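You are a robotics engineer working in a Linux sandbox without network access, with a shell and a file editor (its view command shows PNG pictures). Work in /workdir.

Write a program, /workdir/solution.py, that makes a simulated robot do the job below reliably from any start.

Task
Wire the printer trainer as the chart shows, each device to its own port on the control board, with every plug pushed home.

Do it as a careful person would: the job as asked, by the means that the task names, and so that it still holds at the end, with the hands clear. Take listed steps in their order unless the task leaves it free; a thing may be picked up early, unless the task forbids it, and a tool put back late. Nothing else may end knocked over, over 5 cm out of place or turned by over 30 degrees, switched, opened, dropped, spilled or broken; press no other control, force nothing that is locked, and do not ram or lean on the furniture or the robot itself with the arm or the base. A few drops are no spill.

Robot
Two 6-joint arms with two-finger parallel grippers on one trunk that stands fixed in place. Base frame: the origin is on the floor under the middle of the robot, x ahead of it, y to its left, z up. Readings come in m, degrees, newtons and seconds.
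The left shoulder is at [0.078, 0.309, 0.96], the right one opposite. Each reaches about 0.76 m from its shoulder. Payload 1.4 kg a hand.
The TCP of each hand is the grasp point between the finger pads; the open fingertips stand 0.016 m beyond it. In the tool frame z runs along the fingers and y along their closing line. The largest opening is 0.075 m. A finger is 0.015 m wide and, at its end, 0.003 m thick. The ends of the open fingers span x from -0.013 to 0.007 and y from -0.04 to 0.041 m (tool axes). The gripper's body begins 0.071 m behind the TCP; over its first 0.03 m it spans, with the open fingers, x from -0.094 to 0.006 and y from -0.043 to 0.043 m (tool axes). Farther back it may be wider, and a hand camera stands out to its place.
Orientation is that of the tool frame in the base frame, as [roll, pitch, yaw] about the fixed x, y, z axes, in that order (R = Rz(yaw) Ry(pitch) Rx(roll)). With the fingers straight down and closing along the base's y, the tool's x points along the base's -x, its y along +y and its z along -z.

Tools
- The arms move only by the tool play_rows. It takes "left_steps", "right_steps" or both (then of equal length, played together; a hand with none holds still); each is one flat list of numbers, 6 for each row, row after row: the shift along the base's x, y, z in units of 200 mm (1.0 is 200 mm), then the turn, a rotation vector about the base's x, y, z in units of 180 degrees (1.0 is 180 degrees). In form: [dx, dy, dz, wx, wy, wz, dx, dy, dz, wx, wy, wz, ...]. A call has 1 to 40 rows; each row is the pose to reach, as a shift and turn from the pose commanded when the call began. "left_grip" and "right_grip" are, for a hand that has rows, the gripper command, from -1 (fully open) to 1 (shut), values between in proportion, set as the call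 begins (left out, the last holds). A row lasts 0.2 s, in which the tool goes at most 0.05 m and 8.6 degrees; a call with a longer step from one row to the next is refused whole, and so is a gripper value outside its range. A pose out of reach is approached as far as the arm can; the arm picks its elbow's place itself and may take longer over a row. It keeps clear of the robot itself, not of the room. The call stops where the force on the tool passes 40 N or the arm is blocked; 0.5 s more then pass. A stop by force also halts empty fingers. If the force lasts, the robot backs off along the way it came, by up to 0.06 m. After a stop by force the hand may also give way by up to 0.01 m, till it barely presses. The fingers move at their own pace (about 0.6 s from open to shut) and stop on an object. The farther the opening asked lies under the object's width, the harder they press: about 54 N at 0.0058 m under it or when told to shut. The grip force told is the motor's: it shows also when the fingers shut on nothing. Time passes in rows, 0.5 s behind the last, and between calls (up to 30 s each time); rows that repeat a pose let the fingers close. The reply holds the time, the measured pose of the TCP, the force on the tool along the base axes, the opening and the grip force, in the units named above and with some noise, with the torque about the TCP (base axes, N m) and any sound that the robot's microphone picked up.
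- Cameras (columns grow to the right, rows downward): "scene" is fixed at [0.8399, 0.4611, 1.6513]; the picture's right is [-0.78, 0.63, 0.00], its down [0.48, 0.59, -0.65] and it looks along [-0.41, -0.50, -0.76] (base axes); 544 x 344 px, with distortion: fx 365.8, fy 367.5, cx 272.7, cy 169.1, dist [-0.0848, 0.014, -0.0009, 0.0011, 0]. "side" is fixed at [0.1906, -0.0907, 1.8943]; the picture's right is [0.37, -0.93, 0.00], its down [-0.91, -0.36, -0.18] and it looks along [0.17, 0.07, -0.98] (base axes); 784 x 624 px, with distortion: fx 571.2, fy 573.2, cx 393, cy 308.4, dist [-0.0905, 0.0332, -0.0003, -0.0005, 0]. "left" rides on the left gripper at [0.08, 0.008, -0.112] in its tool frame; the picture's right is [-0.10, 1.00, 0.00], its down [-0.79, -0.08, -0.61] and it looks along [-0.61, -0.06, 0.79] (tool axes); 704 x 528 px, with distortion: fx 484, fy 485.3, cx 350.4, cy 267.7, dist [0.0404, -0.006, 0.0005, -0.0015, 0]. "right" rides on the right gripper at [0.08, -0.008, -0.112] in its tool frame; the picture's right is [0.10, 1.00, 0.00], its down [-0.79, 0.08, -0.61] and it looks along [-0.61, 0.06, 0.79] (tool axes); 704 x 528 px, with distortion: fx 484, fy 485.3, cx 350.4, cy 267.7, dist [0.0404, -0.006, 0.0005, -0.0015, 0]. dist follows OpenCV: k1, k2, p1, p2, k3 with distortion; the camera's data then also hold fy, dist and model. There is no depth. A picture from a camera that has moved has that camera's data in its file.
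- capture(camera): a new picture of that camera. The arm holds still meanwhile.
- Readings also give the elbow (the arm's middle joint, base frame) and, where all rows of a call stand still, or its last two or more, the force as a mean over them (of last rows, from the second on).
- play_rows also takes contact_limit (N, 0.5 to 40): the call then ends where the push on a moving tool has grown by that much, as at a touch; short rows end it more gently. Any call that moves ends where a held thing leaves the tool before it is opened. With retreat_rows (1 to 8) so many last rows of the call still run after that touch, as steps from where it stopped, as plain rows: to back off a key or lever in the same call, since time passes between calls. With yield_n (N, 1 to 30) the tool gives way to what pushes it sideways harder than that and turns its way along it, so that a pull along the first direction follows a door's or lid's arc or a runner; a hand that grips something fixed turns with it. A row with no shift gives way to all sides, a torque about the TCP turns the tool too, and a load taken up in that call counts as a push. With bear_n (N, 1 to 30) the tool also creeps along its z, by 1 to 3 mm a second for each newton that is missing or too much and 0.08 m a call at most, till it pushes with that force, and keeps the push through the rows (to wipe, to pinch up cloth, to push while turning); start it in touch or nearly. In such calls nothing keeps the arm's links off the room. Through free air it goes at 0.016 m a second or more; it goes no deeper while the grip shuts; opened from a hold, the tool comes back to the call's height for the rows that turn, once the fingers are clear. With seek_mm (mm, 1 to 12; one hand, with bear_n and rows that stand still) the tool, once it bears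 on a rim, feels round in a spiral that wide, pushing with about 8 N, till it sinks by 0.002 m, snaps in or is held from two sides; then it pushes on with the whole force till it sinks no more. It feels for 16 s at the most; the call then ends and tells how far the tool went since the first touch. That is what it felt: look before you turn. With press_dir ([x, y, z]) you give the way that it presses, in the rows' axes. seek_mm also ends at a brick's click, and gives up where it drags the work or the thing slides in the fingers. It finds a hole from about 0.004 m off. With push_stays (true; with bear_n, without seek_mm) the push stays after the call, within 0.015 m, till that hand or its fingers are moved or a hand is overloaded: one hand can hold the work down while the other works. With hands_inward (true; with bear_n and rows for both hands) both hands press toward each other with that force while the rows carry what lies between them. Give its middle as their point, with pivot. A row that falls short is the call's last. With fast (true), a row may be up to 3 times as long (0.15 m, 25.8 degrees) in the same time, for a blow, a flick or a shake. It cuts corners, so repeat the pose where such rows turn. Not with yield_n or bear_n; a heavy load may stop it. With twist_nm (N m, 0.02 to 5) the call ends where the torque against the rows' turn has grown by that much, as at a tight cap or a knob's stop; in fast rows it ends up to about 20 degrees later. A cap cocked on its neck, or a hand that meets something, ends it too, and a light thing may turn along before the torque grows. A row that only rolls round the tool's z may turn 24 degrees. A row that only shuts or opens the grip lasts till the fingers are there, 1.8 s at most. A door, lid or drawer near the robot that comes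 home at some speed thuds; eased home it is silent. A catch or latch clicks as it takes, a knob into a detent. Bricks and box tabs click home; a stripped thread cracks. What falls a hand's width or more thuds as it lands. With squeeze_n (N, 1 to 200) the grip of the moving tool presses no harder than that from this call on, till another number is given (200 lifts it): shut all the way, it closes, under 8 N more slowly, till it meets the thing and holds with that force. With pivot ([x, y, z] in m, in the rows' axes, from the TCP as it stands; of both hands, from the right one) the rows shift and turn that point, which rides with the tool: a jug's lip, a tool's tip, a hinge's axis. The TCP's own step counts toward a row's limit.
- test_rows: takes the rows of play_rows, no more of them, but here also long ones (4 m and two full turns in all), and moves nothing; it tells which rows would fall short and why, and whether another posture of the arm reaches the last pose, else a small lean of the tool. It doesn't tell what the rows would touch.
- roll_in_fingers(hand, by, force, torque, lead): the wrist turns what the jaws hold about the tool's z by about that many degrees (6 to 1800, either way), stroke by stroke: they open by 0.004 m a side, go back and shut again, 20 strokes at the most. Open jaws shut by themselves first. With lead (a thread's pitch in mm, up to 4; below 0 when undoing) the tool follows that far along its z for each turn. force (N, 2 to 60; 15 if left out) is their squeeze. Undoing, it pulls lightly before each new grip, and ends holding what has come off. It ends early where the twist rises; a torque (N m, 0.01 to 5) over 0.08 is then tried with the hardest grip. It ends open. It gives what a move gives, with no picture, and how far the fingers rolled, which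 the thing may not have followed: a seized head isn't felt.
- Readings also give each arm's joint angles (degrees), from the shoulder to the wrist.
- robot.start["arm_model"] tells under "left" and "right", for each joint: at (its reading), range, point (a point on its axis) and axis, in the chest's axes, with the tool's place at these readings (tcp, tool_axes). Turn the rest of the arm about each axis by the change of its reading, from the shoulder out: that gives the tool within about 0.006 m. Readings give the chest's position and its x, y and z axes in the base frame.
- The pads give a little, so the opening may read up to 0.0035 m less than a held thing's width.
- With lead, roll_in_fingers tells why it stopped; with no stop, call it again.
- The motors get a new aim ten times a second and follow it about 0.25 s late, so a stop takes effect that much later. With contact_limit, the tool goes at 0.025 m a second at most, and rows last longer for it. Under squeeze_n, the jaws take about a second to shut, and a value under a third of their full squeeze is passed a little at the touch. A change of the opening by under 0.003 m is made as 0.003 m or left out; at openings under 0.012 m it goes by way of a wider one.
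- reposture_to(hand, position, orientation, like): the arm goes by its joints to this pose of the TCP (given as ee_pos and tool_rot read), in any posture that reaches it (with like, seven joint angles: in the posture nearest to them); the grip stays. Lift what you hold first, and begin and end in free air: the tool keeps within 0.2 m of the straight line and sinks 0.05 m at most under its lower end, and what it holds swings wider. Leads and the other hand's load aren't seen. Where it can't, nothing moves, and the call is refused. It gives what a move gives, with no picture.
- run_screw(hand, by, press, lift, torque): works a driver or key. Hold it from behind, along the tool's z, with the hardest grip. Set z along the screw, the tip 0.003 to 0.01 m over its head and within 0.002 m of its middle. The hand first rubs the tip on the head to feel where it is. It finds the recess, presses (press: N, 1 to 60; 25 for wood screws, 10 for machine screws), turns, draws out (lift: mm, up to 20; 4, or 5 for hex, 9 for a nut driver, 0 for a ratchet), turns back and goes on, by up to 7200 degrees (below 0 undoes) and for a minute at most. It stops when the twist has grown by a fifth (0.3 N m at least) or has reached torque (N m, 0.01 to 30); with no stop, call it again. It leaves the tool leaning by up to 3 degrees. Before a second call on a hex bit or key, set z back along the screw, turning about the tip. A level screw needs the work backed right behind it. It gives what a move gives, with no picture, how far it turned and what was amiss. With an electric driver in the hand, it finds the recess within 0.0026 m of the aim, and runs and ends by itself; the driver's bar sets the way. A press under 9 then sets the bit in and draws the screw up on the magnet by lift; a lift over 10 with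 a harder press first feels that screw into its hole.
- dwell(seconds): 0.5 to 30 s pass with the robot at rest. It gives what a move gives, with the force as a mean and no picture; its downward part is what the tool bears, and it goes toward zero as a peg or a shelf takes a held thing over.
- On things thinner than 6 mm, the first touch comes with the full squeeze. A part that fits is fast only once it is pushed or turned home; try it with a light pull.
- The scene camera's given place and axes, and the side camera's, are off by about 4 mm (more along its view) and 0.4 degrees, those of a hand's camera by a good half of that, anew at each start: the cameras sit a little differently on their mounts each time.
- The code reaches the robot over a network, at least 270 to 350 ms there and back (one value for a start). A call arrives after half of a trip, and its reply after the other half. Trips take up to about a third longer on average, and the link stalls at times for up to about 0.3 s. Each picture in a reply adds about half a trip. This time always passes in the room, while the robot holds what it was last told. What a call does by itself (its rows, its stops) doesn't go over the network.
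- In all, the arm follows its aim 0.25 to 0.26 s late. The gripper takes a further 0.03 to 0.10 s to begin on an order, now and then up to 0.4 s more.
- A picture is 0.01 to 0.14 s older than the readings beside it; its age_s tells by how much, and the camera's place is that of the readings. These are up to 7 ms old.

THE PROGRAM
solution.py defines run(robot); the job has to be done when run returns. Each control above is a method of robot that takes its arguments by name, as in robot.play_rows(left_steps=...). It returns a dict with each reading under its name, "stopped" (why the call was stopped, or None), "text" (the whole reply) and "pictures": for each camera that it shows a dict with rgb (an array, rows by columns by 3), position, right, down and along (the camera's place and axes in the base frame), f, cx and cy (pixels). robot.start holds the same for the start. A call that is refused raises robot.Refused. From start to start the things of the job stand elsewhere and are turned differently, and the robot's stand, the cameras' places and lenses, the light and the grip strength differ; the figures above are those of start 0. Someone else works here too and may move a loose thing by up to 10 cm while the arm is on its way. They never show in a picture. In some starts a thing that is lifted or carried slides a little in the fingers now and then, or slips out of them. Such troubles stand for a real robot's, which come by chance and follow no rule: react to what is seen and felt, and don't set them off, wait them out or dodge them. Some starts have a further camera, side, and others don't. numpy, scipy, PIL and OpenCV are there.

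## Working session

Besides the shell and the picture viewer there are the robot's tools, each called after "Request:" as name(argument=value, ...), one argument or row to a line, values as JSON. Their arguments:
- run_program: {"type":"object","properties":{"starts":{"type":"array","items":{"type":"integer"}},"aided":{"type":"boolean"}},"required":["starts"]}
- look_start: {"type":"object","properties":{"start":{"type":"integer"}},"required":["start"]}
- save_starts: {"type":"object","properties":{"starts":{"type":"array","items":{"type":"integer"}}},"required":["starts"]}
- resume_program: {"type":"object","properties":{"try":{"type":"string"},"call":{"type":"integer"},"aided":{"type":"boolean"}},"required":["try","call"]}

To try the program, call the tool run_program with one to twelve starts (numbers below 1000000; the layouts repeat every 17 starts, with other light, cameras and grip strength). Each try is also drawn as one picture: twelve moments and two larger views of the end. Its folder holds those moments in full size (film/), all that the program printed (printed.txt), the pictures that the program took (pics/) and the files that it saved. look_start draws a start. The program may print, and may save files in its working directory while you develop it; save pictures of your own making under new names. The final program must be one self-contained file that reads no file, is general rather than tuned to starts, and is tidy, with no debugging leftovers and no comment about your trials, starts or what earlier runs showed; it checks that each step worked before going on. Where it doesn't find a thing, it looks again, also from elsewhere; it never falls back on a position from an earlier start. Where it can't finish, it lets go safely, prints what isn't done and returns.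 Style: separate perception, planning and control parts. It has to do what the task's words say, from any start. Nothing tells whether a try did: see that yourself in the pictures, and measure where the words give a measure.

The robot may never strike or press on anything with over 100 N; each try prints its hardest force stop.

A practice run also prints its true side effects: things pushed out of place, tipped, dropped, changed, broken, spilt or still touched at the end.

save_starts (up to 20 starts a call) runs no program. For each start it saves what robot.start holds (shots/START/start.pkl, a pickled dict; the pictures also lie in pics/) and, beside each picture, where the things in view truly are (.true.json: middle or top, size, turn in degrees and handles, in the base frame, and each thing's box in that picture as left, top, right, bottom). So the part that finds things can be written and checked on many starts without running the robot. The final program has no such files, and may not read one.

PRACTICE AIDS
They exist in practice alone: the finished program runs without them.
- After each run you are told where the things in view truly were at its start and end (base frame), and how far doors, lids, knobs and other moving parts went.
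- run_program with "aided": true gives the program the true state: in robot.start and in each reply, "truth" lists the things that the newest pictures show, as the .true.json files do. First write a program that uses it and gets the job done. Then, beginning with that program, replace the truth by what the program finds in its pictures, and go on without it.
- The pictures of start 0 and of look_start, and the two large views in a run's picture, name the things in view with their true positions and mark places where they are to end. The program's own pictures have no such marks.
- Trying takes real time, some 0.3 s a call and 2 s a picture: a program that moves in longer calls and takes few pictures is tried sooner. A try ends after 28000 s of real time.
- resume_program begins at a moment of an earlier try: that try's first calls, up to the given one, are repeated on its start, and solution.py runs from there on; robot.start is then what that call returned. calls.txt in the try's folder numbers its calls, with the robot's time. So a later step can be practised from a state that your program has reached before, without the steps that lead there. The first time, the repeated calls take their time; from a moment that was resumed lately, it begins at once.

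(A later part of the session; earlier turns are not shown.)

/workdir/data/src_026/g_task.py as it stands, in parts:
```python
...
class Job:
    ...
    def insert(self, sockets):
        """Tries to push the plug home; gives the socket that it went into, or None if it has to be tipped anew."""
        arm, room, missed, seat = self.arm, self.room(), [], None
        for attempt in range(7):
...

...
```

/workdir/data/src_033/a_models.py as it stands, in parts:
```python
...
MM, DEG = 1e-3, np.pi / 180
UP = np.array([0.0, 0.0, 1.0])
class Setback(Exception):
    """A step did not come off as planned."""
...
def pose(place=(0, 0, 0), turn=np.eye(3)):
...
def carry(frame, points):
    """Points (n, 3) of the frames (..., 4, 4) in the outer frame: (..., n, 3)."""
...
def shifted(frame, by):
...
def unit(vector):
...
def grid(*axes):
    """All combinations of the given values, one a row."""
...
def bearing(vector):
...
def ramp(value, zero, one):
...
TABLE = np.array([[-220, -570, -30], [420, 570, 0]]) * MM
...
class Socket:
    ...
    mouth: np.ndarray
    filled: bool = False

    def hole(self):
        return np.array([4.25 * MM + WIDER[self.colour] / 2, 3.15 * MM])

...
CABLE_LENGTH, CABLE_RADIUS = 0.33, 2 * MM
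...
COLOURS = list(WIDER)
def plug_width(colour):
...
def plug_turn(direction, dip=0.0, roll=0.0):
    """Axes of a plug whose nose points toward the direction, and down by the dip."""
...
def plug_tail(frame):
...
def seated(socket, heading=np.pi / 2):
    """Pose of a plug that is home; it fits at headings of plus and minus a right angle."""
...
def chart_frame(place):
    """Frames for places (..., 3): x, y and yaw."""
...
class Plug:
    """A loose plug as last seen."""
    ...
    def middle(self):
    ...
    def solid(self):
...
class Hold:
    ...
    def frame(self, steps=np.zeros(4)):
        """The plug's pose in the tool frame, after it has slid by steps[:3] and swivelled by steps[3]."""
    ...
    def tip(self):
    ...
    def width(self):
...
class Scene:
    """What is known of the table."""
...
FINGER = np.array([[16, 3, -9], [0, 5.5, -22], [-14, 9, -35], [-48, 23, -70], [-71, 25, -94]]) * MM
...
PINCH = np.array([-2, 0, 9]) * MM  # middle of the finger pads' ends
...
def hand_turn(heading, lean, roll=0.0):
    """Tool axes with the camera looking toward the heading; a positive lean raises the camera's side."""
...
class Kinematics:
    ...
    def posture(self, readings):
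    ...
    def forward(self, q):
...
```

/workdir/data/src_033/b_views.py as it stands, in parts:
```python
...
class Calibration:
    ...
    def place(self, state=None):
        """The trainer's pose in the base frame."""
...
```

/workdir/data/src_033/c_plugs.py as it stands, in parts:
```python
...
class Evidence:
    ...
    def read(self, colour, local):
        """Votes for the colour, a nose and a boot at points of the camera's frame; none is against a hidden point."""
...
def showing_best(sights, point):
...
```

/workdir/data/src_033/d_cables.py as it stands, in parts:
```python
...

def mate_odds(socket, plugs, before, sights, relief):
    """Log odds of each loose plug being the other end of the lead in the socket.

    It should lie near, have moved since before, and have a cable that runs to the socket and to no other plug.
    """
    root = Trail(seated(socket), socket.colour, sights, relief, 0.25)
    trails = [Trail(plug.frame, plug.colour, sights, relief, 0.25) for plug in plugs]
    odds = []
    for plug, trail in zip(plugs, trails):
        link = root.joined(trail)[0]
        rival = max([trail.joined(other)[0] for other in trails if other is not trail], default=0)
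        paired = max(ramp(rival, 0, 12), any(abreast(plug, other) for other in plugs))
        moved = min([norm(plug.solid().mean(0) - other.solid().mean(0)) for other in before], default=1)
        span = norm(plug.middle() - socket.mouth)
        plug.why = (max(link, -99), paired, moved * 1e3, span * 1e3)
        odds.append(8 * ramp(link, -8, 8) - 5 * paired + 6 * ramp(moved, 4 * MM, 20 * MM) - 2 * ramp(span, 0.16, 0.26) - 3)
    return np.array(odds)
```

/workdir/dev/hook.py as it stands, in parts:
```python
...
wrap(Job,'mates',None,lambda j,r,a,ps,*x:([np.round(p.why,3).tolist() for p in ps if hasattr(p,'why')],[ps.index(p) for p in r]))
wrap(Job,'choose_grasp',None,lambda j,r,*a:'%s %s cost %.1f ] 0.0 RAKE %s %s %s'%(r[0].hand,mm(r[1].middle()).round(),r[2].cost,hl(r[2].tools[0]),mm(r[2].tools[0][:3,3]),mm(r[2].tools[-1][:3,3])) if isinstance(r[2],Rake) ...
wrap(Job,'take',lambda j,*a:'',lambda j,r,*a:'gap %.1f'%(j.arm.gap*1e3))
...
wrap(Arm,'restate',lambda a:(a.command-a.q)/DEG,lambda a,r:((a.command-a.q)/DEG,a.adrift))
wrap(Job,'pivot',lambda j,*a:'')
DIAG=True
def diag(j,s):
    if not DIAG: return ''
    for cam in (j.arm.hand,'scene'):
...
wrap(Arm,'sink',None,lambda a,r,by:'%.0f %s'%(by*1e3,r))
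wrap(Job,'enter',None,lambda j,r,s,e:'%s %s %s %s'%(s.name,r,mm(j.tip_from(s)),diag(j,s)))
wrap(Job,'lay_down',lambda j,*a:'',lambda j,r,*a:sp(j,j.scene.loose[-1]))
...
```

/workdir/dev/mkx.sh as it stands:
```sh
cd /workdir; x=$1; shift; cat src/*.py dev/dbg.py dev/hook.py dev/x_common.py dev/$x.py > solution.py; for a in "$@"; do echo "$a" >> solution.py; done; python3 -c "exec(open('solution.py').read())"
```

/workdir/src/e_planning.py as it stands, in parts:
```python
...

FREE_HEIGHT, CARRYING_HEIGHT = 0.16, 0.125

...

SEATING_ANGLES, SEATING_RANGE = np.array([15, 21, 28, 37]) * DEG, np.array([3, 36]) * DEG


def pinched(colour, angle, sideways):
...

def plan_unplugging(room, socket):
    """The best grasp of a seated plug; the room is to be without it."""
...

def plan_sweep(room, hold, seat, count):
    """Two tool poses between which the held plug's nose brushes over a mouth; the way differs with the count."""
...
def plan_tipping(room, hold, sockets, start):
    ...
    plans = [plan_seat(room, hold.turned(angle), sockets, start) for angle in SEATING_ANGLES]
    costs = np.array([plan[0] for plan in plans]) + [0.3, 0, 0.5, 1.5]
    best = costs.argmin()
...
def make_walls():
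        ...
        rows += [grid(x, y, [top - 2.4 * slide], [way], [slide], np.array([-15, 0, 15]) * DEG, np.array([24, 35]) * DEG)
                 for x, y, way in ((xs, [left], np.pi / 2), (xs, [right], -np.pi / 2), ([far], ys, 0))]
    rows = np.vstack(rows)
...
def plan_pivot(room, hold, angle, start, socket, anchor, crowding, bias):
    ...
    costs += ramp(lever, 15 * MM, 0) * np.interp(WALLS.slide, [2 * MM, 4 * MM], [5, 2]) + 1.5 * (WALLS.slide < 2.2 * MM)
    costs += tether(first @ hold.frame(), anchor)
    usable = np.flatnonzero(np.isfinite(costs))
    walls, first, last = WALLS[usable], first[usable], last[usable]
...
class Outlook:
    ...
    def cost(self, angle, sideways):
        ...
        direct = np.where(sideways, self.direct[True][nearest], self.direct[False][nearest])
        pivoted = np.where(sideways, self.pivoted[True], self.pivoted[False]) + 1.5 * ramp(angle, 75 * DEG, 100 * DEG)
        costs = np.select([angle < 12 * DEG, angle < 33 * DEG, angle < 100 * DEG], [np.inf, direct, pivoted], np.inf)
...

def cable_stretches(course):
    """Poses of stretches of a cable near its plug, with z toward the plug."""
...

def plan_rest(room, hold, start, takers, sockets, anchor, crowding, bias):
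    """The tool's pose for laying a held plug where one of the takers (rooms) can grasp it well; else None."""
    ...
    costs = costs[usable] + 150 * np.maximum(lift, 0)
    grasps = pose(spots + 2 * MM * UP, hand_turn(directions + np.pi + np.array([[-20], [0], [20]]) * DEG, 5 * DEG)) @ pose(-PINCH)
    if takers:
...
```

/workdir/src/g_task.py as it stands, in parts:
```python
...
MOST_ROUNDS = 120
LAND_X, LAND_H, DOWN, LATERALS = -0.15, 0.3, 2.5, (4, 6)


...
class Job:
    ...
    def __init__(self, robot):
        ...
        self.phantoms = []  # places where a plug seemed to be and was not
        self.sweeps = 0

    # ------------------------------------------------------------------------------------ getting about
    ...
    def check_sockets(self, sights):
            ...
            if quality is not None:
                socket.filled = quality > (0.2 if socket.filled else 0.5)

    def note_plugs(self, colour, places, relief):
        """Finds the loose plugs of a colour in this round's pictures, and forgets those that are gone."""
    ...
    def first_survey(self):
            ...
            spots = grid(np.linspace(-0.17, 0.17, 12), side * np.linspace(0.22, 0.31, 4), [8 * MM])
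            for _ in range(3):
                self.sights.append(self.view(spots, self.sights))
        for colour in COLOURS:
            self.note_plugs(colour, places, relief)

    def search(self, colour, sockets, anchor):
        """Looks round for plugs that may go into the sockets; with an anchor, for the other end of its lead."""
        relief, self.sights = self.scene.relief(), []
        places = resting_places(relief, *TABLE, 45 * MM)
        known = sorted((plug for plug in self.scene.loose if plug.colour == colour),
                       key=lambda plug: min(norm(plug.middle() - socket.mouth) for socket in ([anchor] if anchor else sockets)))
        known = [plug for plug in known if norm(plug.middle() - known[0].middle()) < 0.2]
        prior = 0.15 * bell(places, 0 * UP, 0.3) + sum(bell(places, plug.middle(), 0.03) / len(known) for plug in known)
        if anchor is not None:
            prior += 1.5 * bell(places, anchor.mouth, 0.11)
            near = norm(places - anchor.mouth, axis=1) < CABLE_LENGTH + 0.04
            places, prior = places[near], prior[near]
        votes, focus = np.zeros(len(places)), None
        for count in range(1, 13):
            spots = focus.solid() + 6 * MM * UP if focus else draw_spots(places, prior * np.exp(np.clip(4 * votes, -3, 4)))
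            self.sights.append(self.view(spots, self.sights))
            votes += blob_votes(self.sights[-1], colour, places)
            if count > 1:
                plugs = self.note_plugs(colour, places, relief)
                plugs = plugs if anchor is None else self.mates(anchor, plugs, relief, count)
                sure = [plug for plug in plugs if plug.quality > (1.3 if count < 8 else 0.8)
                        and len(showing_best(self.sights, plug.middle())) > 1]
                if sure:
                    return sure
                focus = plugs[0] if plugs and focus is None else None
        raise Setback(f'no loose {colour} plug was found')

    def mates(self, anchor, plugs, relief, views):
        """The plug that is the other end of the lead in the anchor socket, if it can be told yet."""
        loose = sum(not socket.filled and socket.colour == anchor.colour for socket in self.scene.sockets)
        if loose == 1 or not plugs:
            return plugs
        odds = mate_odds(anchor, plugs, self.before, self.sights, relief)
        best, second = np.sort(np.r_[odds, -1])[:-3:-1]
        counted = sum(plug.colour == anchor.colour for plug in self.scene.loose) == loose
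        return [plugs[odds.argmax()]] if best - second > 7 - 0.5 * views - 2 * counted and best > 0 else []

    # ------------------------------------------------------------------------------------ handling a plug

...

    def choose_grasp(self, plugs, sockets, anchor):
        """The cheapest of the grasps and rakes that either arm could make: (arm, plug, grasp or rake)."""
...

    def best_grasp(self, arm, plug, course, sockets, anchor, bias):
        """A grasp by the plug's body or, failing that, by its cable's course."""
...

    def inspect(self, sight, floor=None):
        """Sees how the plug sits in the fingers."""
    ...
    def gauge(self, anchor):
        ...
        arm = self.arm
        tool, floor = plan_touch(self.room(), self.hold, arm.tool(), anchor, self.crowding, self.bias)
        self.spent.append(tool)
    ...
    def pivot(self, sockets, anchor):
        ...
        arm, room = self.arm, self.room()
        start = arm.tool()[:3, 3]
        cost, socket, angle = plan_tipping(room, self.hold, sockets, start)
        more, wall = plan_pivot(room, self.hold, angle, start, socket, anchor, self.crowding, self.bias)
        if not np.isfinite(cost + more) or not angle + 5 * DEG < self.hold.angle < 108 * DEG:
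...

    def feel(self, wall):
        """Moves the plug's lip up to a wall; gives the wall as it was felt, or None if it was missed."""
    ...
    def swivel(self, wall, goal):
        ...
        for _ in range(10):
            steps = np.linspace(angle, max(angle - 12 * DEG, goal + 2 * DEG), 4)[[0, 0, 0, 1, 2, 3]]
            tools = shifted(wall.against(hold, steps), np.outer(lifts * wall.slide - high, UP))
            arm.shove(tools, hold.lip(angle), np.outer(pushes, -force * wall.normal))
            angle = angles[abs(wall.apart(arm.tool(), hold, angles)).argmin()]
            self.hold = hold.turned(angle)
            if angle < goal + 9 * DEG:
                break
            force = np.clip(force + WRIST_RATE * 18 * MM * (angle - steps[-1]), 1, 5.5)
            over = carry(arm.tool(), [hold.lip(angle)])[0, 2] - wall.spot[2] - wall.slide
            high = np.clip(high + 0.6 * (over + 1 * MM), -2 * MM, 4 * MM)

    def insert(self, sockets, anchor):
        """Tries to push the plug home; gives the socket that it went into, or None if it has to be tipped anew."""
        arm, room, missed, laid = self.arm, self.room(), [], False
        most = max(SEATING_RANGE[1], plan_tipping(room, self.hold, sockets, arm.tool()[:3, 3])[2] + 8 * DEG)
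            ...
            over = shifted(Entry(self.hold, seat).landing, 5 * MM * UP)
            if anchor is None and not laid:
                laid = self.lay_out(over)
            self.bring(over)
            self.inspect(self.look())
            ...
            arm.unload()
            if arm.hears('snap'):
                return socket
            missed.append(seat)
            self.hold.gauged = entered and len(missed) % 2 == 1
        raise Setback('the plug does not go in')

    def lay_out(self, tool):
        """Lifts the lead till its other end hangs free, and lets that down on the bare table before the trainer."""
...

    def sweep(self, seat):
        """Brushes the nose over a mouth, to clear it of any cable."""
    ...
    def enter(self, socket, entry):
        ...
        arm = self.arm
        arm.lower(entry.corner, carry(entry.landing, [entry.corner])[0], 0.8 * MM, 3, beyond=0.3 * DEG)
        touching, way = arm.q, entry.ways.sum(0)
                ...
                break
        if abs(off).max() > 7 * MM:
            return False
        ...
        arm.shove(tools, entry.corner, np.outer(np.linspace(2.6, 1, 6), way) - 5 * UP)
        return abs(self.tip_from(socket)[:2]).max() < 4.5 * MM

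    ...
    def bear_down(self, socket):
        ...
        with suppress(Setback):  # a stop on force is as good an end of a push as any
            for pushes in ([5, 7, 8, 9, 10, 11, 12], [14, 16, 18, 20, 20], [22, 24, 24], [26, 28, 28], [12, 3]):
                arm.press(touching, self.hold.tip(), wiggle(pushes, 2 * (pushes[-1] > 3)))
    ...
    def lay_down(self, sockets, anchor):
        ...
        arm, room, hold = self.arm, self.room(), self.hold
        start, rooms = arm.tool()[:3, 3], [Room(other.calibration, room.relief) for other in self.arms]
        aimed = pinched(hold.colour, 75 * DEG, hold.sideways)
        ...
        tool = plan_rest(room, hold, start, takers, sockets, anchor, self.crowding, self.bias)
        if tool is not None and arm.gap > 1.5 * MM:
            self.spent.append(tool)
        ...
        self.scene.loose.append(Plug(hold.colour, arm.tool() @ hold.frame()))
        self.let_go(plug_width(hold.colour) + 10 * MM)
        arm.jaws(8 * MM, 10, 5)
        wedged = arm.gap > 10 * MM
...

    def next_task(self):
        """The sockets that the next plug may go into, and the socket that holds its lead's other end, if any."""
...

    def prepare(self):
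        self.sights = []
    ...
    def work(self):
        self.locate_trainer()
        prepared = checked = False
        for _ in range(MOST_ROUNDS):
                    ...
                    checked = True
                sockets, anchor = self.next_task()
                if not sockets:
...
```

```bash
cd /workdir; cat > /tmp/e2.py <<'EOF'
import sys; sys.path.insert(0,'dev')
from ed import edit
edit('src/e_planning.py',
"(xs, [right], -np.pi / 2), ([far], ys, 0))]","(xs, [right], -np.pi / 2), ([far], ys, 0), ([near], ys, np.pi))]",
"""    costs += tether(first @ hold.frame(), anchor)
""","""    costs += tether(first @ hold.frame(), anchor) + 2.5 * (hold.sideways and hold.colour == 'black') * (WALLS.slide < 3 * MM)
""")
EOF
python3 /tmp/e2.py; cat > dev/t38.py <<'EOF'
exec(open("/workdir/dev/t32.py").read())
import random
for n in map(int,sys.argv[1:]):
    R=rooms(n)
    for k in range(7):
      sc=Scene(); sc.chart=chart_frame(np.array([.19,0,0]))
      for s in sc.sockets[:2*k+1]: s.filled=True
      port,dev=sc.connections[k]; o=[]
      for x,dy,d,dip in ((-.158,0,200,18),(-.175,0,160,10),(-.19,0,230,5)):
        plug=Plug('black' if k<4 else port.colour,pose([x,port.mouth[1]+dy,.007+dip*3e-4],plug_turn(d*DEG,dip*DEG))@pose([0,0,.01])); best=(99,'-')
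        for h,c in R.items():
          room=Room(c,sc.relief()); out=Outlook(room,plug,[dev],port)
          g=plan_grasp(room,plug,plug_tail(plug.frame)[None],out,lambda p:0*p[...,0],lambda t:0)
          if g and g.cost<best[0]:
              c0,s,a=plan_tipping(room,g.hold,[dev],plug.middle())
              cost,w=plan_pivot(room,g.hold,a,plug.middle(),dev,port,lambda p:0*p[...,0],lambda t:0)
              best=(g.cost,'%s %.1f t%.0f %s'%(h[0],g.cost,g.hold.angle/DEG,'%d,%d/%d'%(*(w.spot[:2]*1e3).round(),bearing(w.normal)/DEG) if np.isfinite(cost+c0) else 'RELAY'))
        o.append('%-28s'%best[1])
      print(n,'%-5s'%port.name[5:],'|'.join(o))
EOF
(python3 dev/t38.py 0 2 6 > /tmp/a.txt &  python3 dev/t38.py 1 8 10 > /tmp/b.txt; wait); cat /tmp/a.txt /tmp/b.txt
```

```text
0 X     r 3.9 t67 -121,200/90       |r 4.3 t65 -121,200/90       |r 4.1 t70 -121,200/90       
0 Y     r 5.1 t67 -121,200/90       |r 5.4 t65 -121,200/90       |r 5.3 t70 -121,200/90       
0 Z     r 7.1 t67 -102,200/90       |r 7.4 t65 -102,200/90       |r 7.3 t70 -102,200/90       
0 E     r 5.0 t67 -35,0/0           |r 5.5 t65 -35,0/0           |r 5.4 t70 -35,0/0           
0 STOP  r 5.2 t67 -65,-200/-90      |r 5.6 t65 -65,-200/-90      |r 5.5 t70 -65,-200/-90      
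0 FAN   r 5.1 t67 -121,-200/-90     |r 5.5 t65 -121,-200/-90     |r 5.3 t70 -121,-200/-90     
0 HEAT  r 3.8 t67 -121,-200/-90     |r 4.3 t65 -121,-200/-90     |r 4.1 t70 -121,-200/-90     
2 X     r 7.1 t52 -121,200/90       |r 5.4 t64 -121,200/90       |r 4.2 t60 -121,200/90       
2 Y     l 10.8 t-47 RELAY           |r 6.5 t64 -121,200/90       |r 5.7 t60 -121,200/90       
2 Z     -                           |r 6.4 t64 74,76/90          |r 5.6 t60 74,76/90          
2 E     -                           |r 5.9 t64 74,-21/-90        |r 5.1 t60 74,-21/-90        
2 STOP  -                           |r 6.4 t64 74,-21/-90        |r 5.7 t60 74,-21/-90        
2 FAN   -                           |r 6.5 t64 -121,-200/-90     |r 5.7 t60 -121,-200/-90     
2 HEAT  -                           |r 5.3 t64 -121,-200/-90     |r 4.5 t60 -121,-200/-90     
6 X     l 8.2 t52 -84,200/90        |r 5.2 t65 -121,200/90       |r 5.4 t70 -121,200/90       
6 Y     l 10.6 t-58 RELAY           |r 7.5 t64 -121,200/90       |r 6.5 t70 -121,200/90       
6 Z     l 10.2 t-58 RELAY           |l 6.0 t65 74,144/-90        |r 7.3 t60 -102,200/90       
6 E     l 9.8 t-47 RELAY            |r 6.6 t64 -35,0/0           |r 5.8 t60 -35,0/0           
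6 STOP  l 10.3 t-47 RELAY           |r 6.7 t64 -65,-200/-90      |r 5.9 t60 -65,-200/-90      
6 FAN   l 11.1 t-47 -35,97/0        |r 6.5 t64 -121,-200/-90     |r 5.7 t60 -121,-200/-90     
6 HEAT  -                           |r 5.3 t64 -121,-200/-90     |r 4.5 t60 -121,-200/-90     
1 X     l 4.6 t67 -84,200/90        |l 5.0 t65 -102,200/90       |l 4.8 t70 -102,200/90       
1 Y     r 7.9 t77 -35,-117/0        |r 8.1 t65 -35,-117/0        |r 8.9 t90 -35,-117/0        
1 Z     l 5.7 t67 -9,200/90         |l 6.0 t65 -102,200/90       |l 5.9 t70 -102,200/90       
1 E     l 7.8 t67 RELAY             |l 8.3 t75 -35,19/0          |l 8.2 t70 -35,19/0          
1 STOP  r 5.6 t67 -47,-200/-90      |r 6.0 t65 -47,-200/-90      |r 5.9 t70 -47,-200/-90      
1 FAN   l 7.0 t67 -35,97/0          |l 7.8 t85 -35,97/0          |l 7.2 t70 -35,97/0          
1 HEAT  r 4.7 t67 -121,-200/-90     |r 5.2 t65 -102,-200/-90     |r 5.1 t70 -121,-200/-90     
8 X     r 7.2 t52 -121,200/90       |r 5.4 t64 -121,200/90       |r 4.2 t60 -121,200/90       
8 Y     l 10.8 t-47 RELAY           |r 6.5 t64 -121,200/90       |r 5.7 t60 -121,200/90       
8 Z     l 10.3 t-47 28,200/90       |r 6.4 t64 74,76/90          |r 5.6 t60 74,76/90          
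8 E     -                           |r 5.9 t64 74,-21/-90        |r 5.1 t60 74,-21/-90        
8 STOP  -                           |r 6.5 t64 74,-21/-90        |r 5.7 t60 74,-21/-90        
8 FAN   -                           |r 6.5 t64 -121,-200/-90     |r 5.7 t60 -121,-200/-90     
8 HEAT  -                           |r 5.3 t64 -121,-200/-90     |r 4.5 t60 -121,-200/-90     
10 X     r 3.9 t67 -121,200/90       |r 4.3 t65 -121,200/90       |r 4.1 t70 -121,200/90       
10 Y     r 5.1 t67 -121,200/90       |r 5.4 t65 -121,200/90       |r 5.3 t70 -121,200/90       
10 Z     r 5.6 t67 -102,200/90       |r 6.0 t65 -102,200/90       |r 5.8 t70 -102,200/90       
10 E     r 5.0 t67 -35,0/0           |r 5.5 t65 -35,0/0           |r 5.4 t70 -35,0/0           
10 STOP  r 5.2 t67 -65,-200/-90      |r 5.6 t65 -65,-200/-90      |r 5.5 t70 -65,-200/-90      
10 FAN   r 5.1 t67 -121,-200/-90     |r 5.4 t65 -121,-200/-90     |r 5.3 t70 -121,-200/-90     
10 HEAT  r 3.8 t67 -121,-200/-90     |r 4.3 t65 -121,-200/-90     |r 4.1 t70 -121,-200/-90     
```

```bash
cd /workdir; sed -i 's/for x,dy,d,dip in (.*):/for x,dy,d,dip in ((-.158,-.06,260,8),(-.158,-.03,235,15),(-.175,-.06,250,5),(-.158,.06,100,8),(-.175,.06,110,5)):/; s/%-28s/%-24s/; s/for k in range(7)/for k in range(0,7,2)/' dev/t38.py; (python3 dev/t38.py 0 2 6 > /tmp/a.txt &  python3 dev/t38.py 1 8 16 > /tmp/b.txt; wait); cat /tmp/a.txt /tmp/b.txt
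```

```text
0 X     r 5.0 t77 -121,200/90   |r 4.9 t60 -121,200/90   |r 4.1 t70 -121,200/90   |r 5.6 t77 -121,200/90   |r 4.1 t70 -121,200/90   
0 Z     r 8.8 t77 -35,0/0       |r 8.6 t63 -102,200/90   |r 7.8 t70 -102,200/90   |r 7.7 t77 -102,200/90   |r 6.5 t70 -102,200/90   
0 STOP  r 5.0 t67 -65,-200/-90  |r 5.5 t70 -65,-200/-90  |r 4.7 t70 -65,-200/-90  |r 6.4 t67 -65,-200/-90  |r 6.0 t70 -65,-200/-90  
0 HEAT  r 4.3 t67 -121,-200/-90 |r 4.5 t70 -121,-200/-90 |r 4.0 t70 -121,-200/-90 |r 4.4 t67 -121,-200/-90 |r 4.1 t70 -121,-200/-90 
2 X     r 5.0 t77 -121,200/90   |r 4.9 t60 -121,200/90   |r 4.1 t70 -121,200/90   |r 6.2 t67 -121,200/90   |r 4.2 t60 -121,200/90   
2 Z     r 6.4 t77 74,76/90      |r 6.4 t70 74,76/90      |r 5.5 t70 74,76/90      |r 5.8 t77 74,76/90      |r 4.6 t70 74,76/90      
2 STOP  r 5.0 t67 -65,-200/-90  |r 5.4 t70 74,-21/-90    |r 4.7 t70 -65,-200/-90  |r 5.8 t67 74,-21/-90    |r 5.5 t70 74,-21/-90    
2 HEAT  r 4.3 t67 -121,-200/-90 |r 4.5 t70 -121,-200/-90 |r 4.0 t70 -121,-200/-90 |r 4.4 t67 -121,-200/-90 |r 4.1 t70 -121,-200/-90 
6 X     r 5.9 t77 -121,200/90   |r 5.8 t60 -121,200/90   |r 5.0 t70 -121,200/90   |l 6.1 t77 9,200/90      |l 5.3 t70 9,200/90      
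6 Z     r 8.3 t77 -35,0/0       |r 8.2 t63 -35,39/0      |r 7.4 t70 -35,19/0      |l 6.1 t77 74,144/-90    |l 5.2 t70 74,144/-90    
6 STOP  r 5.0 t67 -65,-200/-90  |r 5.5 t70 -65,-200/-90  |r 4.7 t70 -65,-200/-90  |r 8.0 t77 -65,-200/-90  |r 6.1 t60 -65,-200/-90  
6 HEAT  r 4.3 t67 -121,-200/-90 |r 4.5 t70 -121,-200/-90 |r 4.0 t70 -121,-200/-90 |r 4.5 t57 -121,-200/-90 |r 4.1 t70 -121,-200/-90 
1 X     l 6.3 t77 -102,200/90   |l 5.6 t60 -121,200/90   |l 4.8 t70 -102,200/90   |l 5.6 t77 -121,200/90   |l 4.7 t70 -121,200/90   
1 Z     l 8.4 t77 -35,136/0     |l 7.1 t63 -102,200/90   |l 6.7 t60 -65,200/90    |l 6.0 t77 -84,200/90    |l 5.1 t70 -102,200/90   
1 STOP  r 5.4 t67 -47,-200/-90  |r 5.9 t70 -47,-200/-90  |r 5.1 t70 -47,-200/-90  |r 8.7 t64 -47,-200/-90  |r 6.7 t70 -47,-200/-90  
1 HEAT  r 5.3 t67 -121,-200/-90 |r 5.4 t70 -121,-200/-90 |r 5.0 t70 -121,-200/-90 |r 6.1 t67 -9,-200/-90   |r 5.0 t70 -9,-200/-90   
8 X     r 5.0 t77 -121,200/90   |r 4.9 t60 -121,200/90   |r 4.1 t70 -121,200/90   |r 7.0 t54 -121,200/90   |r 4.4 t70 -121,200/90   
8 Z     r 6.4 t77 74,76/90      |r 6.4 t70 74,76/90      |r 5.5 t70 74,76/90      |r 6.2 t77 74,76/90      |r 4.6 t70 74,76/90      
8 STOP  r 5.0 t67 -65,-200/-90  |r 5.4 t70 74,-21/-90    |r 4.7 t70 -65,-200/-90  |r 5.9 t57 74,-21/-90    |r 5.5 t70 74,-21/-90    
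8 HEAT  r 4.3 t67 -121,-200/-90 |r 4.5 t70 -121,-200/-90 |r 4.0 t70 -121,-200/-90 |r 4.4 t67 -121,-200/-90 |r 4.1 t70 -121,-200/-90 
16 X     r 7.5 t77 -35,19/0      |r 7.8 t73 -35,19/0      |r 6.6 t70 -35,0/0       |l 9.5 t87 RELAY         |r 7.8 t70 -111,150/90   
16 Z     r 10.0 t87 RELAY        |l 7.6 t70 -65,200/90    |l 7.3 t70 -84,200/90    |l 6.4 t77 -84,200/90    |l 5.7 t70 -84,200/90    
16 STOP  r 5.0 t67 -65,-200/-90  |r 5.5 t70 -65,-200/-90  |r 4.7 t70 -65,-200/-90  |r 6.7 t67 -65,-200/-90  |r 6.0 t70 -65,-200/-90  
16 HEAT  r 4.3 t67 -121,-200/-90 |r 4.5 t70 -121,-200/-90 |r 4.0 t70 -121,-200/-90 |r 4.5 t57 -121,-200/-90 |r 4.1 t70 -121,-200/-90 
```

```bash
cd /workdir; cat > /tmp/e3.py <<'EOF'
import sys; sys.path.insert(0,'dev')
from ed import edit
edit('src/a_models.py',
"""    filled: bool = False
""","""    filled: bool = False
    free_end: np.ndarray = None  # where the other end of the lead in it was left, while that is loose
""")
edit('src/d_cables.py',
("def mate_odds(",None),
'''def mate_odds(socket, plugs, before, sights, relief):
    """Log odds of each loose plug being the other end of the lead in the socket.

    Its cable should run to the socket and to no other plug.  It should lie where that end was left, and
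    not where a plug lay before.
    """
    root = Trail(seated(socket), socket.colour, sights, relief, 0.25)
    trails = [Trail(plug.frame, plug.colour, sights, relief, 0.25) for plug in plugs]
    odds = []
    for plug, trail in zip(plugs, trails):
        link = root.joined(trail)[0]
        rival = max([trail.joined(other)[0] for other in trails if other is not trail], default=0)
        paired = max(ramp(rival, 0, 12), any(abreast(plug, other) for other in plugs))
        odds.append(8 * ramp(link, -8, 8) - 5 * paired - 2 * ramp(norm(plug.middle() - socket.mouth), 0.16, 0.26))
        plug.why = (max(link, -99), paired)
        if socket.free_end is not None:
            moved = min([norm(plug.middle() - other.middle()) for other in before], default=1)
            odds[-1] += 6 * ramp(moved, 4 * MM, 20 * MM) + 4 * ramp(norm(plug.middle() - socket.free_end), 0.12, 0.04) - 4
            plug.why += (moved * 1e3, norm(plug.middle() - socket.free_end) * 1e3, odds[-1])
    return np.array(odds)
''')
edit('src/e_planning.py',
("def plan_unplugging(","def plan_sweep("),"",
"""def cable_stretches(course):""",
'''def plan_unplugging(room, socket, bias):
    """The best grasp of a seated plug; the room is to be without that plug."""
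    grasps = []
    for sideways, (angle, extra) in itertools.product((False, True), zip(SEATING_ANGLES, SEATING_COSTS)):
        hold = pinched(socket.colour, angle, sideways)
        cost, _, seat = plan_seat(room, hold, [socket], socket.mouth)
        tool = seat @ inv(hold.frame())
        grasps.append(Grasp(tool, hold, hold.width() + 14 * MM, cost + extra + sideways + np.sum(bias(tool[None])), False))
    return min(grasps, key=lambda grasp: grasp.cost)


def cable_stretches(course):''',
"np.array([3, 36]) * DEG\n","np.array([3, 36]) * DEG\nSEATING_COSTS = np.array([0.3, 0, 0.5, 1.5])\n",
"for plan in plans]) + [0.3, 0, 0.5, 1.5]","for plan in plans]) + SEATING_COSTS",
"1.5 * ramp(angle, 75 * DEG, 100 * DEG)","2.5 * ramp(angle, 78 * DEG, 100 * DEG)",
("    grasps = pose(spots + 2 * MM * UP, hand_turn(directions",None),
'''    costs += taking_cost(takers, spots, directions)
    return shifted(tools[costs.argmin()], max(lift[costs.argmin()], 0) * UP)


def plan_layout(room, goal, takers, device, used, crowding):
    """How to bring a plug near a posture so that its lead's other end comes to lie before the trainer.

    Gives postures from high up, where that end hangs free, down to over the goal; also the spot for that end.
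    """
    kinematics, calibration, tool = room.calibration.kinematics, room.calibration, room.calibration.tool(goal)
    pinch, asides = carry(tool, [PINCH])[0], np.array([-90, -60, 0, 60, 90]) * MM
    spots = grid(np.array([-175, -190, -155]) * MM, pinch[1] + asides, [7 * MM])
    asides = spots[:, 1] - pinch[1]
    # The hanging end keeps to the side where the cable leaves the fingers, and trails the hand as it lands.
    tops = spots * [1, 1, 0] + [-0.02, 0, HANGING_HEIGHT] + np.outer(0.3 * asides, [0, 1, 0]) - 0.05 * unit(np.cross(tool[:3, 1], UP))
    places = np.linspace(tops, pinch + 45 * MM * UP, 10).reshape(-1, 3)
    paths = start = np.tile(goal, (len(places), 1))
    for _ in range(2):
        misses = places - carry(calibration.tool(paths), [PINCH])[:, 0]
        paths = bent(kinematics, start, carry(kinematics.forward(paths), [PINCH])[:, 0] + misses @ calibration.place()[:3, :3].T)
    paths = paths.reshape(10, -1, 6)
    tools = calibration.tool(paths)
    costs = (taking_cost(takers, spots, np.pi - np.sign(asides) * 65 * DEG) + 1.5 * (asides == 0) + 30 * abs(spots[:, 0] + 0.175)
             + 8 * norm(spots - device.mouth, axis=1) + 30 * norm(carry(tools[0], [PINCH])[:, 0] - tops, axis=1)
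             + 3 * crowding(spots[:, None] + grid(*[np.arange(-24, 25, 8)] * 2, [-3]) * MM).mean(1)
             + 2 * (room.relief.clearance(spots, 12 * MM) < 0) + sum(2 * ramp(norm(spots - spot, axis=1), 0.045, 0) for spot in used))
    costs += np.where((room.arm_clear(paths) & (room.clearance(tools, LOOKING_GAP) > 0)).all(0), 0, np.inf)
    if not np.isfinite(costs).any():
        raise Setback('the lead cannot be laid out')
    return paths[:, costs.argmin()], spots[costs.argmin()]
''',
"def plan_rest(",
'''def taking_cost(takers, spots, directions):
    """How hard it is for the best of the takers (rooms) to grasp plugs that lie on the spots, noses toward the directions."""
    headings = directions + np.pi + np.array([[-20], [0], [20]]) * DEG
    grasps = pose(spots + 2 * MM * UP, hand_turn(headings, 5 * DEG)) @ pose(-PINCH)
    costs = [np.minimum(taker.strain(grasps) + 9 * (taker.clearance(grasps, 32 * MM) < -2 * MM), 1.5).sum(0) for taker in takers]
    return 2 * np.min(costs, 0) if takers else 0


def plan_rest(''',
"FREE_HEIGHT, CARRYING_HEIGHT = 0.16, 0.125","FREE_HEIGHT, CARRYING_HEIGHT, HANGING_HEIGHT = 0.16, 0.125, 0.33")
edit('src/g_task.py',
"LAND_X, LAND_H, DOWN, LATERALS = -0.15, 0.3, 2.5, (4, 6)\n","",
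"""        self.sweeps = 0
""","""        self.layouts = []  # spots where the free end of this lead has been let down
        self.fruitless = 0  # rounds since a plug last went home
        self.checked = False  # whether it is known which sockets hold a plug
        self.sweeps = 0
""",
"""                socket.filled = quality > (0.2 if socket.filled else 0.5)
""","""                socket.filled = quality > (0.2 if socket.filled else 0.5)
        self.checked = True
""",
("    def search(self, colour","    # ------------------------------------------------------------------------------------ handling a plug"),
'''    def prior(self, places, socket, anchor):
        """How likely each place is for the plug that goes into a socket."""
        if anchor is not None:
            return bell(places, anchor.mouth, 0.11) + 2 * bell(places, socket.mouth if anchor.free_end is None else anchor.free_end, 0.04)
        known = sorted((plug.middle() for plug in self.scene.loose if plug.colour == socket.colour),
                       key=lambda middle: norm(middle - socket.mouth))
        known = [middle for middle in known if norm(middle - known[0]) < 0.2]
        return 0.15 * bell(places, 0 * UP, 0.3) + sum(bell(places, middle, 0.03) / len(known) for middle in known)

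    def search(self, socket, anchor):
        """Looks round for plugs that may go into the socket; with an anchor, for the other end of its lead."""
        colour, relief, self.sights = socket.colour, self.scene.relief(), []
        places, most = resting_places(relief, *TABLE, 45 * MM), 12
        if anchor is not None:
            places, most = places[norm(places - anchor.mouth, axis=1) < CABLE_LENGTH - 0.03], 7
        prior, votes, focus = self.prior(places, socket, anchor), np.zeros(len(places)), None
        for count in range(1, most + 1):
            spots = focus.solid() + 6 * MM * UP if focus else draw_spots(places, prior * np.exp(np.clip(4 * votes, -3, 4)))
            self.sights.append(self.view(spots, self.sights))
            votes += blob_votes(self.sights[-1], colour, places)
            if count > 1:
                plugs = self.note_plugs(colour, places, relief)
                focus = plugs[0] if plugs and focus is None else None
                plugs = plugs if anchor is None else self.mates(anchor, plugs, relief, count)
                sure = [plug for plug in plugs if plug.quality > (1.3 if count < 0.7 * most else 0.8)
                        and len(showing_best(self.sights, plug.middle())) > 1]
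                if sure:
                    return sure
                focus = plugs[0] if plugs and focus else None
        return []

    def mates(self, anchor, plugs, relief, views):
        """The plug that is the other end of the lead in the anchor socket, if it can be told yet.

        Where only one such lead is begun, a mistake shows when the last one is lifted: a plug is pulled out.
        """
        fills = [port.filled + device.filled for port, device in self.scene.connections if port.colour == anchor.colour]
        if not plugs or sum(fills) == 2 * len(fills) - 1:
            return plugs[:1]
        odds = mate_odds(anchor, plugs, self.before, self.sights, relief)
        best, second = np.sort(np.r_[odds, -1])[:-3:-1]
        return [plugs[odds.argmax()]] if best - second > 6.5 - 0.4 * views * (fills.count(1) == 1) and best > 1 else []

''',
("    def choose_grasp(self","    def best_grasp("),
'''    def choose_move(self, plugs, sockets, anchor):
        """The cheapest way for either arm to get on: (arm, plug, grasp or rake); with no plug, the anchor's is meant."""
        relief, options = self.scene.relief(), []
        for colour in COLOURS:
            if plugs and colour != plugs[0].colour:
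                places = [resting_places(relief, plug.middle() - 0.06, plug.middle() + 0.06, 30 * MM) for plug in plugs]
                self.note_plugs(colour, np.concatenate(places), relief)
        for plug, arm in itertools.product(plugs, self.arms):
            course = Trail(plug.frame, plug.colour, self.sights, relief, 0.16).course()
            grasp, raking = self.best_grasp(arm, plug, course, sockets, anchor, self.bias), relaying_cost(plug, sockets) + 4
            options.append((arm, plug, grasp))
            if anchor is None and (grasp is None or grasp.cost > raking):
                rake = plan_rake(Room(arm.calibration, self.relief(plug)), course, self.bias)
                options.append((arm, plug, rake and replace(rake, cost=raking + rake.cost)))
        if anchor is not None:
            anchor.filled = False
            grasps = [plan_unplugging(Room(arm.calibration, self.relief(), 1.5 * DEG), anchor, self.bias) for arm in self.arms]
            anchor.filled = True
            cost = 10.5 - self.fruitless + len(self.layouts)
            options += [(arm, None, replace(grasp, cost=cost + 0.3 * grasp.cost)) for arm, grasp in zip(self.arms, grasps)]
        options = [option for option in options if option[2] is not None and np.isfinite(option[2].cost)]
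        if not options:
            raise Setback('no hand can get at the plug' if plugs else f'no loose {sockets[0].colour} plug was found')
        return min(options, key=lambda option: option[2].cost + 0.3 * (option[0] is not self.arm))

''',
"""    def inspect(self, sight, floor=None):""",
'''    def unplug(self, socket, grasp):
        """Takes a seated plug out again."""
        arm = self.arm
        arm.travel(self.relief(), grasp.above(45 * MM), FREE_HEIGHT, opening=grasp.opening)
        arm.relax()
        self.look()
        arm.line(grasp.above(6 * MM), 6 * MM)
        self.scene.loose.append(Plug(socket.colour, grasp.tool @ grasp.hold.frame()))
        socket.filled, socket.free_end, self.checked = False, None, False
        taken = self.take(self.scene.loose[-1], grasp)
        self.checked = arm.hears('pop')
        return taken

    def inspect(self, sight, floor=None):''',
("        tool, floor = plan_touch(","    def feel(self"),
'''        for _ in range(3):
            tool, floor = plan_touch(self.room(), self.hold, arm.tool(), anchor, self.crowding, self.bias)
            self.spent.append(tool)
            self.bring(shifted(tool, 8 * MM * UP))
            if not (arm.sink(carry(arm.tool(), [self.hold.tip()])[0, 2] - floor + 14 * MM) or arm.sink(16 * MM)):
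                raise Setback('the plug met no ground')
            sight = self.look()
            arm.unload()
            if carry(sight.view.tool, finger_points(arm.gap, FINGERTIPS, 4))[:, 2].min() < floor + 1.5 * MM:
                raise Setback('the plug is too deep in the fingers')
            hold = self.hold
            self.inspect(sight, floor)
            if self.hold.middle[2] < FINGER[0, 0] + 8 * MM:
                return
            self.hold = replace(hold, gauged=False)  # it stood on something else
        raise Setback('the plug could not be gauged')

    def pivot(self, sockets, anchor, tries):
        """Tips the plug in the fingers by pushing its nose against a side of the trainer or of a motor."""
        arm, room = self.arm, self.room()
        cost, socket, angle = plan_tipping(room, self.hold, sockets, arm.tool()[:3, 3])
        if not np.isfinite(cost) or not angle + 5 * DEG < self.hold.angle < 108 * DEG:
            raise Setback('this hand cannot get the plug to its socket')
        if not self.hold.gauged and self.hold.angle < 62 * DEG:
            self.gauge(anchor)
        cost, wall = plan_pivot(room, self.hold, angle, arm.tool()[:3, 3], socket, anchor, self.crowding, self.bias)
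        if not np.isfinite(cost):
            raise Setback('there is no wall to tip the plug against')
        self.spent.append(wall.against(self.hold, self.hold.angle))
        self.bring(shifted(self.spent[-1], wall.normal * 9 * MM + 3 * MM * UP))
        self.inspect(self.look())
        felt = self.feel(replace(wall, spot=wall.spot - min(tries, 2) * 0.8 * MM * UP))
        if felt is not None:
            arm.jaws(0, 1, 4)
            try:
                self.swivel(felt, angle - max(tries - 1, 0) * 3 * DEG)
            finally:
                arm.jaws(0)
        arm.line(shifted(arm.tool(), wall.normal * 10 * MM + 8 * MM * UP))
        self.inspect(self.look())

''',
"""            steps = np.linspace(angle, max(angle - 12 * DEG, goal + 2 * DEG), 4)[[0, 0, 0, 1, 2, 3]]
            tools = shifted(wall.against(hold, steps), np.outer(lifts * wall.slide - high, UP))
""","""            steps = np.linspace(angle, max(angle - 12 * DEG, goal + 4 * DEG), 4)[[0, 0, 0, 1, 2, 3]]
            crept = 2 * MM * ramp(hold.angle - angle, 5 * DEG, 30 * DEG)  # into the fingers
            tools = shifted(wall.against(hold, steps), np.outer(lifts * wall.slide - high - crept, UP))
""",
"if angle < goal + 9 * DEG:","if angle < goal + 10 * DEG:",
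"- wall.spot[2] - wall.slide\n","- wall.spot[2] - wall.slide + crept\n",
"self.arm, self.room(), [], False","self.arm, self.room(), [], None",
"""            if anchor is None and not laid:
                laid = self.lay_out(over)
""","""            if anchor is None and laid is None:
                sockets, laid = [socket], self.lay_out(socket, over)
""",
"""            if arm.hears('snap'):
                return socket
""","""            if arm.hears('snap'):
                socket.free_end = laid
                return socket
""",
("    def lay_out(self, tool):","    def sweep(self"),
'''    def takers(self, sockets, start, sideways=False):
        """The rooms of the arms that could get a plug into one of the sockets."""
        aimed, relief = pinched(sockets[0].colour, 75 * DEG, sideways), self.relief()
        rooms = [Room(arm.calibration, relief) for arm in self.arms]
        return [room for room in rooms if np.isfinite(plan_tipping(room, aimed, sockets, start)[0])]

    def lay_out(self, port, tool):
        """Lifts the lead till its other end hangs free, and lets that down on the bare table; gives the spot."""
        arm, device = self.arm, dict(self.scene.connections)[port]
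        path, spot = plan_layout(self.room(), arm.posture(tool), self.takers([device], port.mouth), device, self.layouts, self.crowding)
        self.layouts.append(spot)
        arm.travel(self.relief(), path[0], HANGING_HEIGHT, hold=5)
        arm.follow(path[1:], hold=0)
        return spot

''',
("        arm.lower(entry.corner, carry(entry.landing","        if abs(off).max() > 7"),
"""        landing, corner = (carry(tool, [entry.corner])[0] for tool in (entry.landing, entry.tools[0]))
        for _ in range(2):
            arm.lower(entry.corner, landing, 0.8 * MM, 3, beyond=0.3 * DEG)
            if carry(arm.tool(), [entry.corner])[0, 2] < landing[2] + 2.5 * MM:
                break
        touching, way = arm.q, entry.ways.sum(0)
        for forces in ([0, 0, 0, 1, 2, 2.7, 3], [3, 4, 4.7, 5]):
            arm.press(touching, entry.corner, np.outer(forces, way) - 1.3 * UP)
            off = carry(arm.tool(), [entry.corner])[0] - corner
            self.slid = forces[-1], entry.ways @ off, off[2]
            if (entry.ways @ off).min() > -1.3 * MM:
                break
""",
"return abs(self.tip_from(socket)[:2]).max() < 4.5 * MM","return abs(self.tip_from(socket)[:2]).max() < 5.5 * MM",
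"[14, 16, 18, 20, 20], [22, 24, 24]","[14, 16, 16], [18, 20, 20], [22, 24, 24]",
("        start, rooms = arm.tool()[:3, 3], [Room(other","        if tool is not None and arm.gap"),
"""        start = arm.tool()[:3, 3]
        tool = plan_rest(room, hold, start, self.takers(sockets, start, hold.sideways), sockets, anchor, self.crowding, self.bias)
""",
"""        self.let_go(plug_width(hold.colour) + 10 * MM)
""","""        if anchor is not None:
            anchor.free_end = self.scene.loose[-1].middle()
        self.let_go(plug_width(hold.colour) + 10 * MM)
""",
("    def next_task(self):","    def prepare(self):"),
'''    def free_ports(self, colour):
        return [port for port, device in self.scene.connections if port.colour == colour and not (port.filled or device.filled)]

    def next_task(self):
        """The sockets that the next plug may go into, and the socket that holds its lead's other end, if any."""
        begun = [sorted(pair, key=lambda socket: socket.filled) for pair in self.scene.connections if pair[0].filled != pair[1].filled]
        if begun:
            empty, anchor = min(begun, key=lambda pair: pair[1].free_end is None)
            return [empty], anchor
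        return next(filter(None, map(self.free_ports, COLOURS)), []), None

    def round(self, sockets, anchor):
        """Gets a plug into the hand, and pushes it home or else lays it down somewhere better.

        A begun lead whose free end cannot be found or reached is taken out again and laid out anew.
        """
        colour = sockets[0].colour
        if anchor is None and colour != 'black':
            self.locate_chart()
        plugs = self.search(sockets[0], anchor)
        arm, plug, move = self.choose_move(plugs, sockets, anchor)
        self.fruitless += 1
        if anchor is None or plug is None:
            self.before = [other for other in self.scene.loose if other.colour == colour and other not in plugs[:bool(anchor)]]
        else:
            anchor.free_end = plug.middle()
        self.use(arm)
        if isinstance(move, Rake):
            return self.rake(move)
        self.spent.append(move.tool)
        try:
            if plug is None:
                seat, anchor = anchor, None
                sockets = self.free_ports(colour) + [next(pair[0] for pair in self.scene.connections if seat in pair)]
                taken = self.unplug(seat, move)
            else:
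                taken = self.take(*self.approach(plug, move, sockets, anchor))
            for tries in range(5 * taken):
                socket = self.insert(sockets, anchor)
                if socket is not None:
                    return self.release(socket, anchor)
                self.pivot(sockets, anchor, tries)
        finally:
            if self.hold is not None:
                self.lay_down(sockets, anchor)

    def release(self, socket, anchor):
        """Notes that the held plug is home, and lets go of it."""
        socket.filled, self.spent, self.phantoms, self.fruitless = True, [], [], 0
        if anchor is not None:
            anchor.free_end, self.layouts = None, []
        self.let_go(max(self.arm.gap + 8 * MM, 18 * MM))

''',
("        prepared = checked = False","                sockets, anchor = self.next_task()"),
"""        prepared = False
        for _ in range(MOST_ROUNDS):
            try:
                self.checked &= not any([arm.hears('pop') for arm in self.arms])
                if not prepared:
                    self.prepare()
                    prepared = True
                if not self.checked or not self.next_task()[0]:
                    self.check_sockets([])
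""")
edit('dev/hook.py',
"wrap(Job,'choose_grasp',None,lambda j,r,*a:","wrap(Job,'choose_move',None,lambda j,r,*a:'%s UNPLUG cost %.1f %s'%(r[0].hand,r[2].cost,sh(r[2].hold)) if r[1] is None else ",
"wrap(Job,'pivot',lambda j,*a:'')","wrap(Job,'pivot',lambda j,*a:'')\nwrap(Job,'lay_out',None,lambda j,r,p,t:'%s %s'%(mm(r).round(),hl(t)))\nwrap(Job,'unplug',None,lambda j,r,*a:r)\nwrap(Job,'search',None,lambda j,r,*a:'%d views %d found'%(len(j.sights),len(r)))",
"(s.name,r,mm(j.tip_from(s)),diag(j,s)))","(s.name,r,mm(j.tip_from(s)),diag(j,s)+' slid %d %s'%(j.slid[0],mm(j.slid[1]))))")
EOF
python3 /tmp/e3.py; cat dev/sum.py; cat dev/s.sh; cat dev/lg.sh
```

```text
import sys,re,glob
# one line a round
for name in sys.argv[1:]:
  for f in sorted(glob.glob('/workdir/runs/'+(name.replace('_','_start') if '_' in name else name+'_start*')+'/out.txt'),key=lambda f:int(re.search(r'start(\d+)',f)[1])):
    print('##',f.split('/')[-2]); cur=''; n=0; t=0; looks=0
    for l in open(f):
        m=re.match(r' *(\d+) +([\d.]+) +(.*)',l)
        if not m:
            if '>>' in l: cur+=' STOP'
            elif l.startswith(('Not done','All plugs','Stopped','Traceback')) or 'Error' in l: cur+='\n'+l.strip()[:100]
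            continue
        n,t,s=int(m[1]),float(m[2]),m[3]
        if s.startswith('round ='):
            if cur: print(cur)
            k=re.findall(r"'([^']+)'",s); cur='%d %s'%(n,k[0].replace('port ','p').replace(' MOTOR','M')+'+'*(len(k)>1)); looks=0
        elif s.startswith('look'): looks+=1
        elif s.startswith('choose_grasp'):
            g=re.search(r'-> (\w)\w+ \[(.*?)\] cost ([\d.]+).*\] (-?\d+)\.\d( side)?',s); cur+=' v%d %s[%s] c%.0f t%s%s%s'%(looks,g[1].upper(),' '.join(g[2].replace('.','').split()),float(g[3]),g[4],'s'*bool(g[5]),' CABLE'*('CABLE' in s)+' RAKE'*('RAKE' in s))
        elif s.startswith('inspect'):
            a=re.search(r'\] (-?\d+)\.\d( side)?',s); last=a[1]+'s'*bool(a[2])
            if cur.endswith('>'): cur+=last
        elif s.startswith('pivot'): cur+=' P'
        elif s.startswith('feel'): cur+=('t' if float(s.split('[')[1].split(']')[0].split()[2])>25 else 'l')+last+('?' if 'missed' in s else '')+'>'
        elif s.startswith('gauge'): cur+=' g%s'%re.search(r'\] (-?\d+)\.\d',s)[1]
        elif s.startswith('sweep'): cur+=' sw'
        elif s.startswith('enter'): cur+=' e' if 'True' in s else ' E!'
        elif s.startswith('insert ->'): cur+=' =%s'%s.split('SEATED ')[1].replace('port ','p').replace(' MOTOR','M')
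        elif s.startswith('lay_down ->'): cur+=' lay'
        elif s.startswith('HEARD') and ('pop' in s or 'thud' in s or 'crack' in s): cur+=' %s@%d'%(s[6:].upper(),n)
        elif s.startswith('!!') and 'was stopped' not in s: cur+=' !'+s[3:].replace('the plug ','').replace('the ','')[:38]
        elif s.startswith('check_sockets ->'): cur+=' chk%d'%s.count('*')
        elif s.startswith('end'): cur+='\n%d %.0f %s'%(n,t,s)
    print(cur)
python3 /workdir/dev/sum.py "$@" | grep -v -E "Traceback|time limit" | sed 's/!pivot this hand cannot get to its sock/!cannot/; s/!take fingers did not close on plug/!empty/; s/!refind is not where it was seen/!gone/; s/!round no loose [a-z]* plug was found/!notfound/; s/!approach has turned away/!turned/; s/!inspect does not sit well in fingers/!sit/; s/!insert is tipped too far to be seen we/!overtipped/; s/ t0 RAKE/ RAKE/' | cut -c1-170
#!/bin/sh
# usage: lg.sh run_start from to [v]
f=runs/$(echo $1 | sed 's/_/_start/')/out.txt
python3 - "$f" "${2:-0}" "${3:-99999}" "${4:-}" <<'PY'
import sys,re
f,a,b,v=sys.argv[1],int(sys.argv[2]),int(sys.argv[3]),sys.argv[4]
n=0
for l in open(f):
    if l.startswith("Traceback"): break
    l=l.rstrip(); m=re.match(r' *(\d+) +([\d.]+) +(.*)',l)
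    if m: n=int(m[1]); t=m[3]
    else: t=l.strip()
    if not a<=n<=b or not t: continue
    if 'v' not in v and (re.match(r'(look|note_plugs|travel|realign|approach|take *$|jaws|lay_down *$|pivot *$|HEARD|check_sockets *$|Trying|restate)',t) or (not m and re.match(r'(black|yellow|red|blue) ',t))): continue
    if 's' in v and re.match(r'(look|note_plugs|travel|realign|approach|take *$|jaws|lay_down *$|pivot *$|HEARD|check_sockets *$|Trying|restate|lower|press|shove|refind|inspect|mates|take)',t): continue
    t=re.sub(r'(\d)\.([ \]])',r'\1\2',t); t=re.sub(r' +',' ',t).replace('[ ','[').replace(' ]',']').replace(' ->','')
    t=re.sub(r"round =+ \[(.{0,30}).*\] anchor",r'== \1 anchor',t); t=re.sub(r' yaw -?[\d.]+ tilt \d+','',t)
    print(n if m else '  ',t[:170])
PY
```

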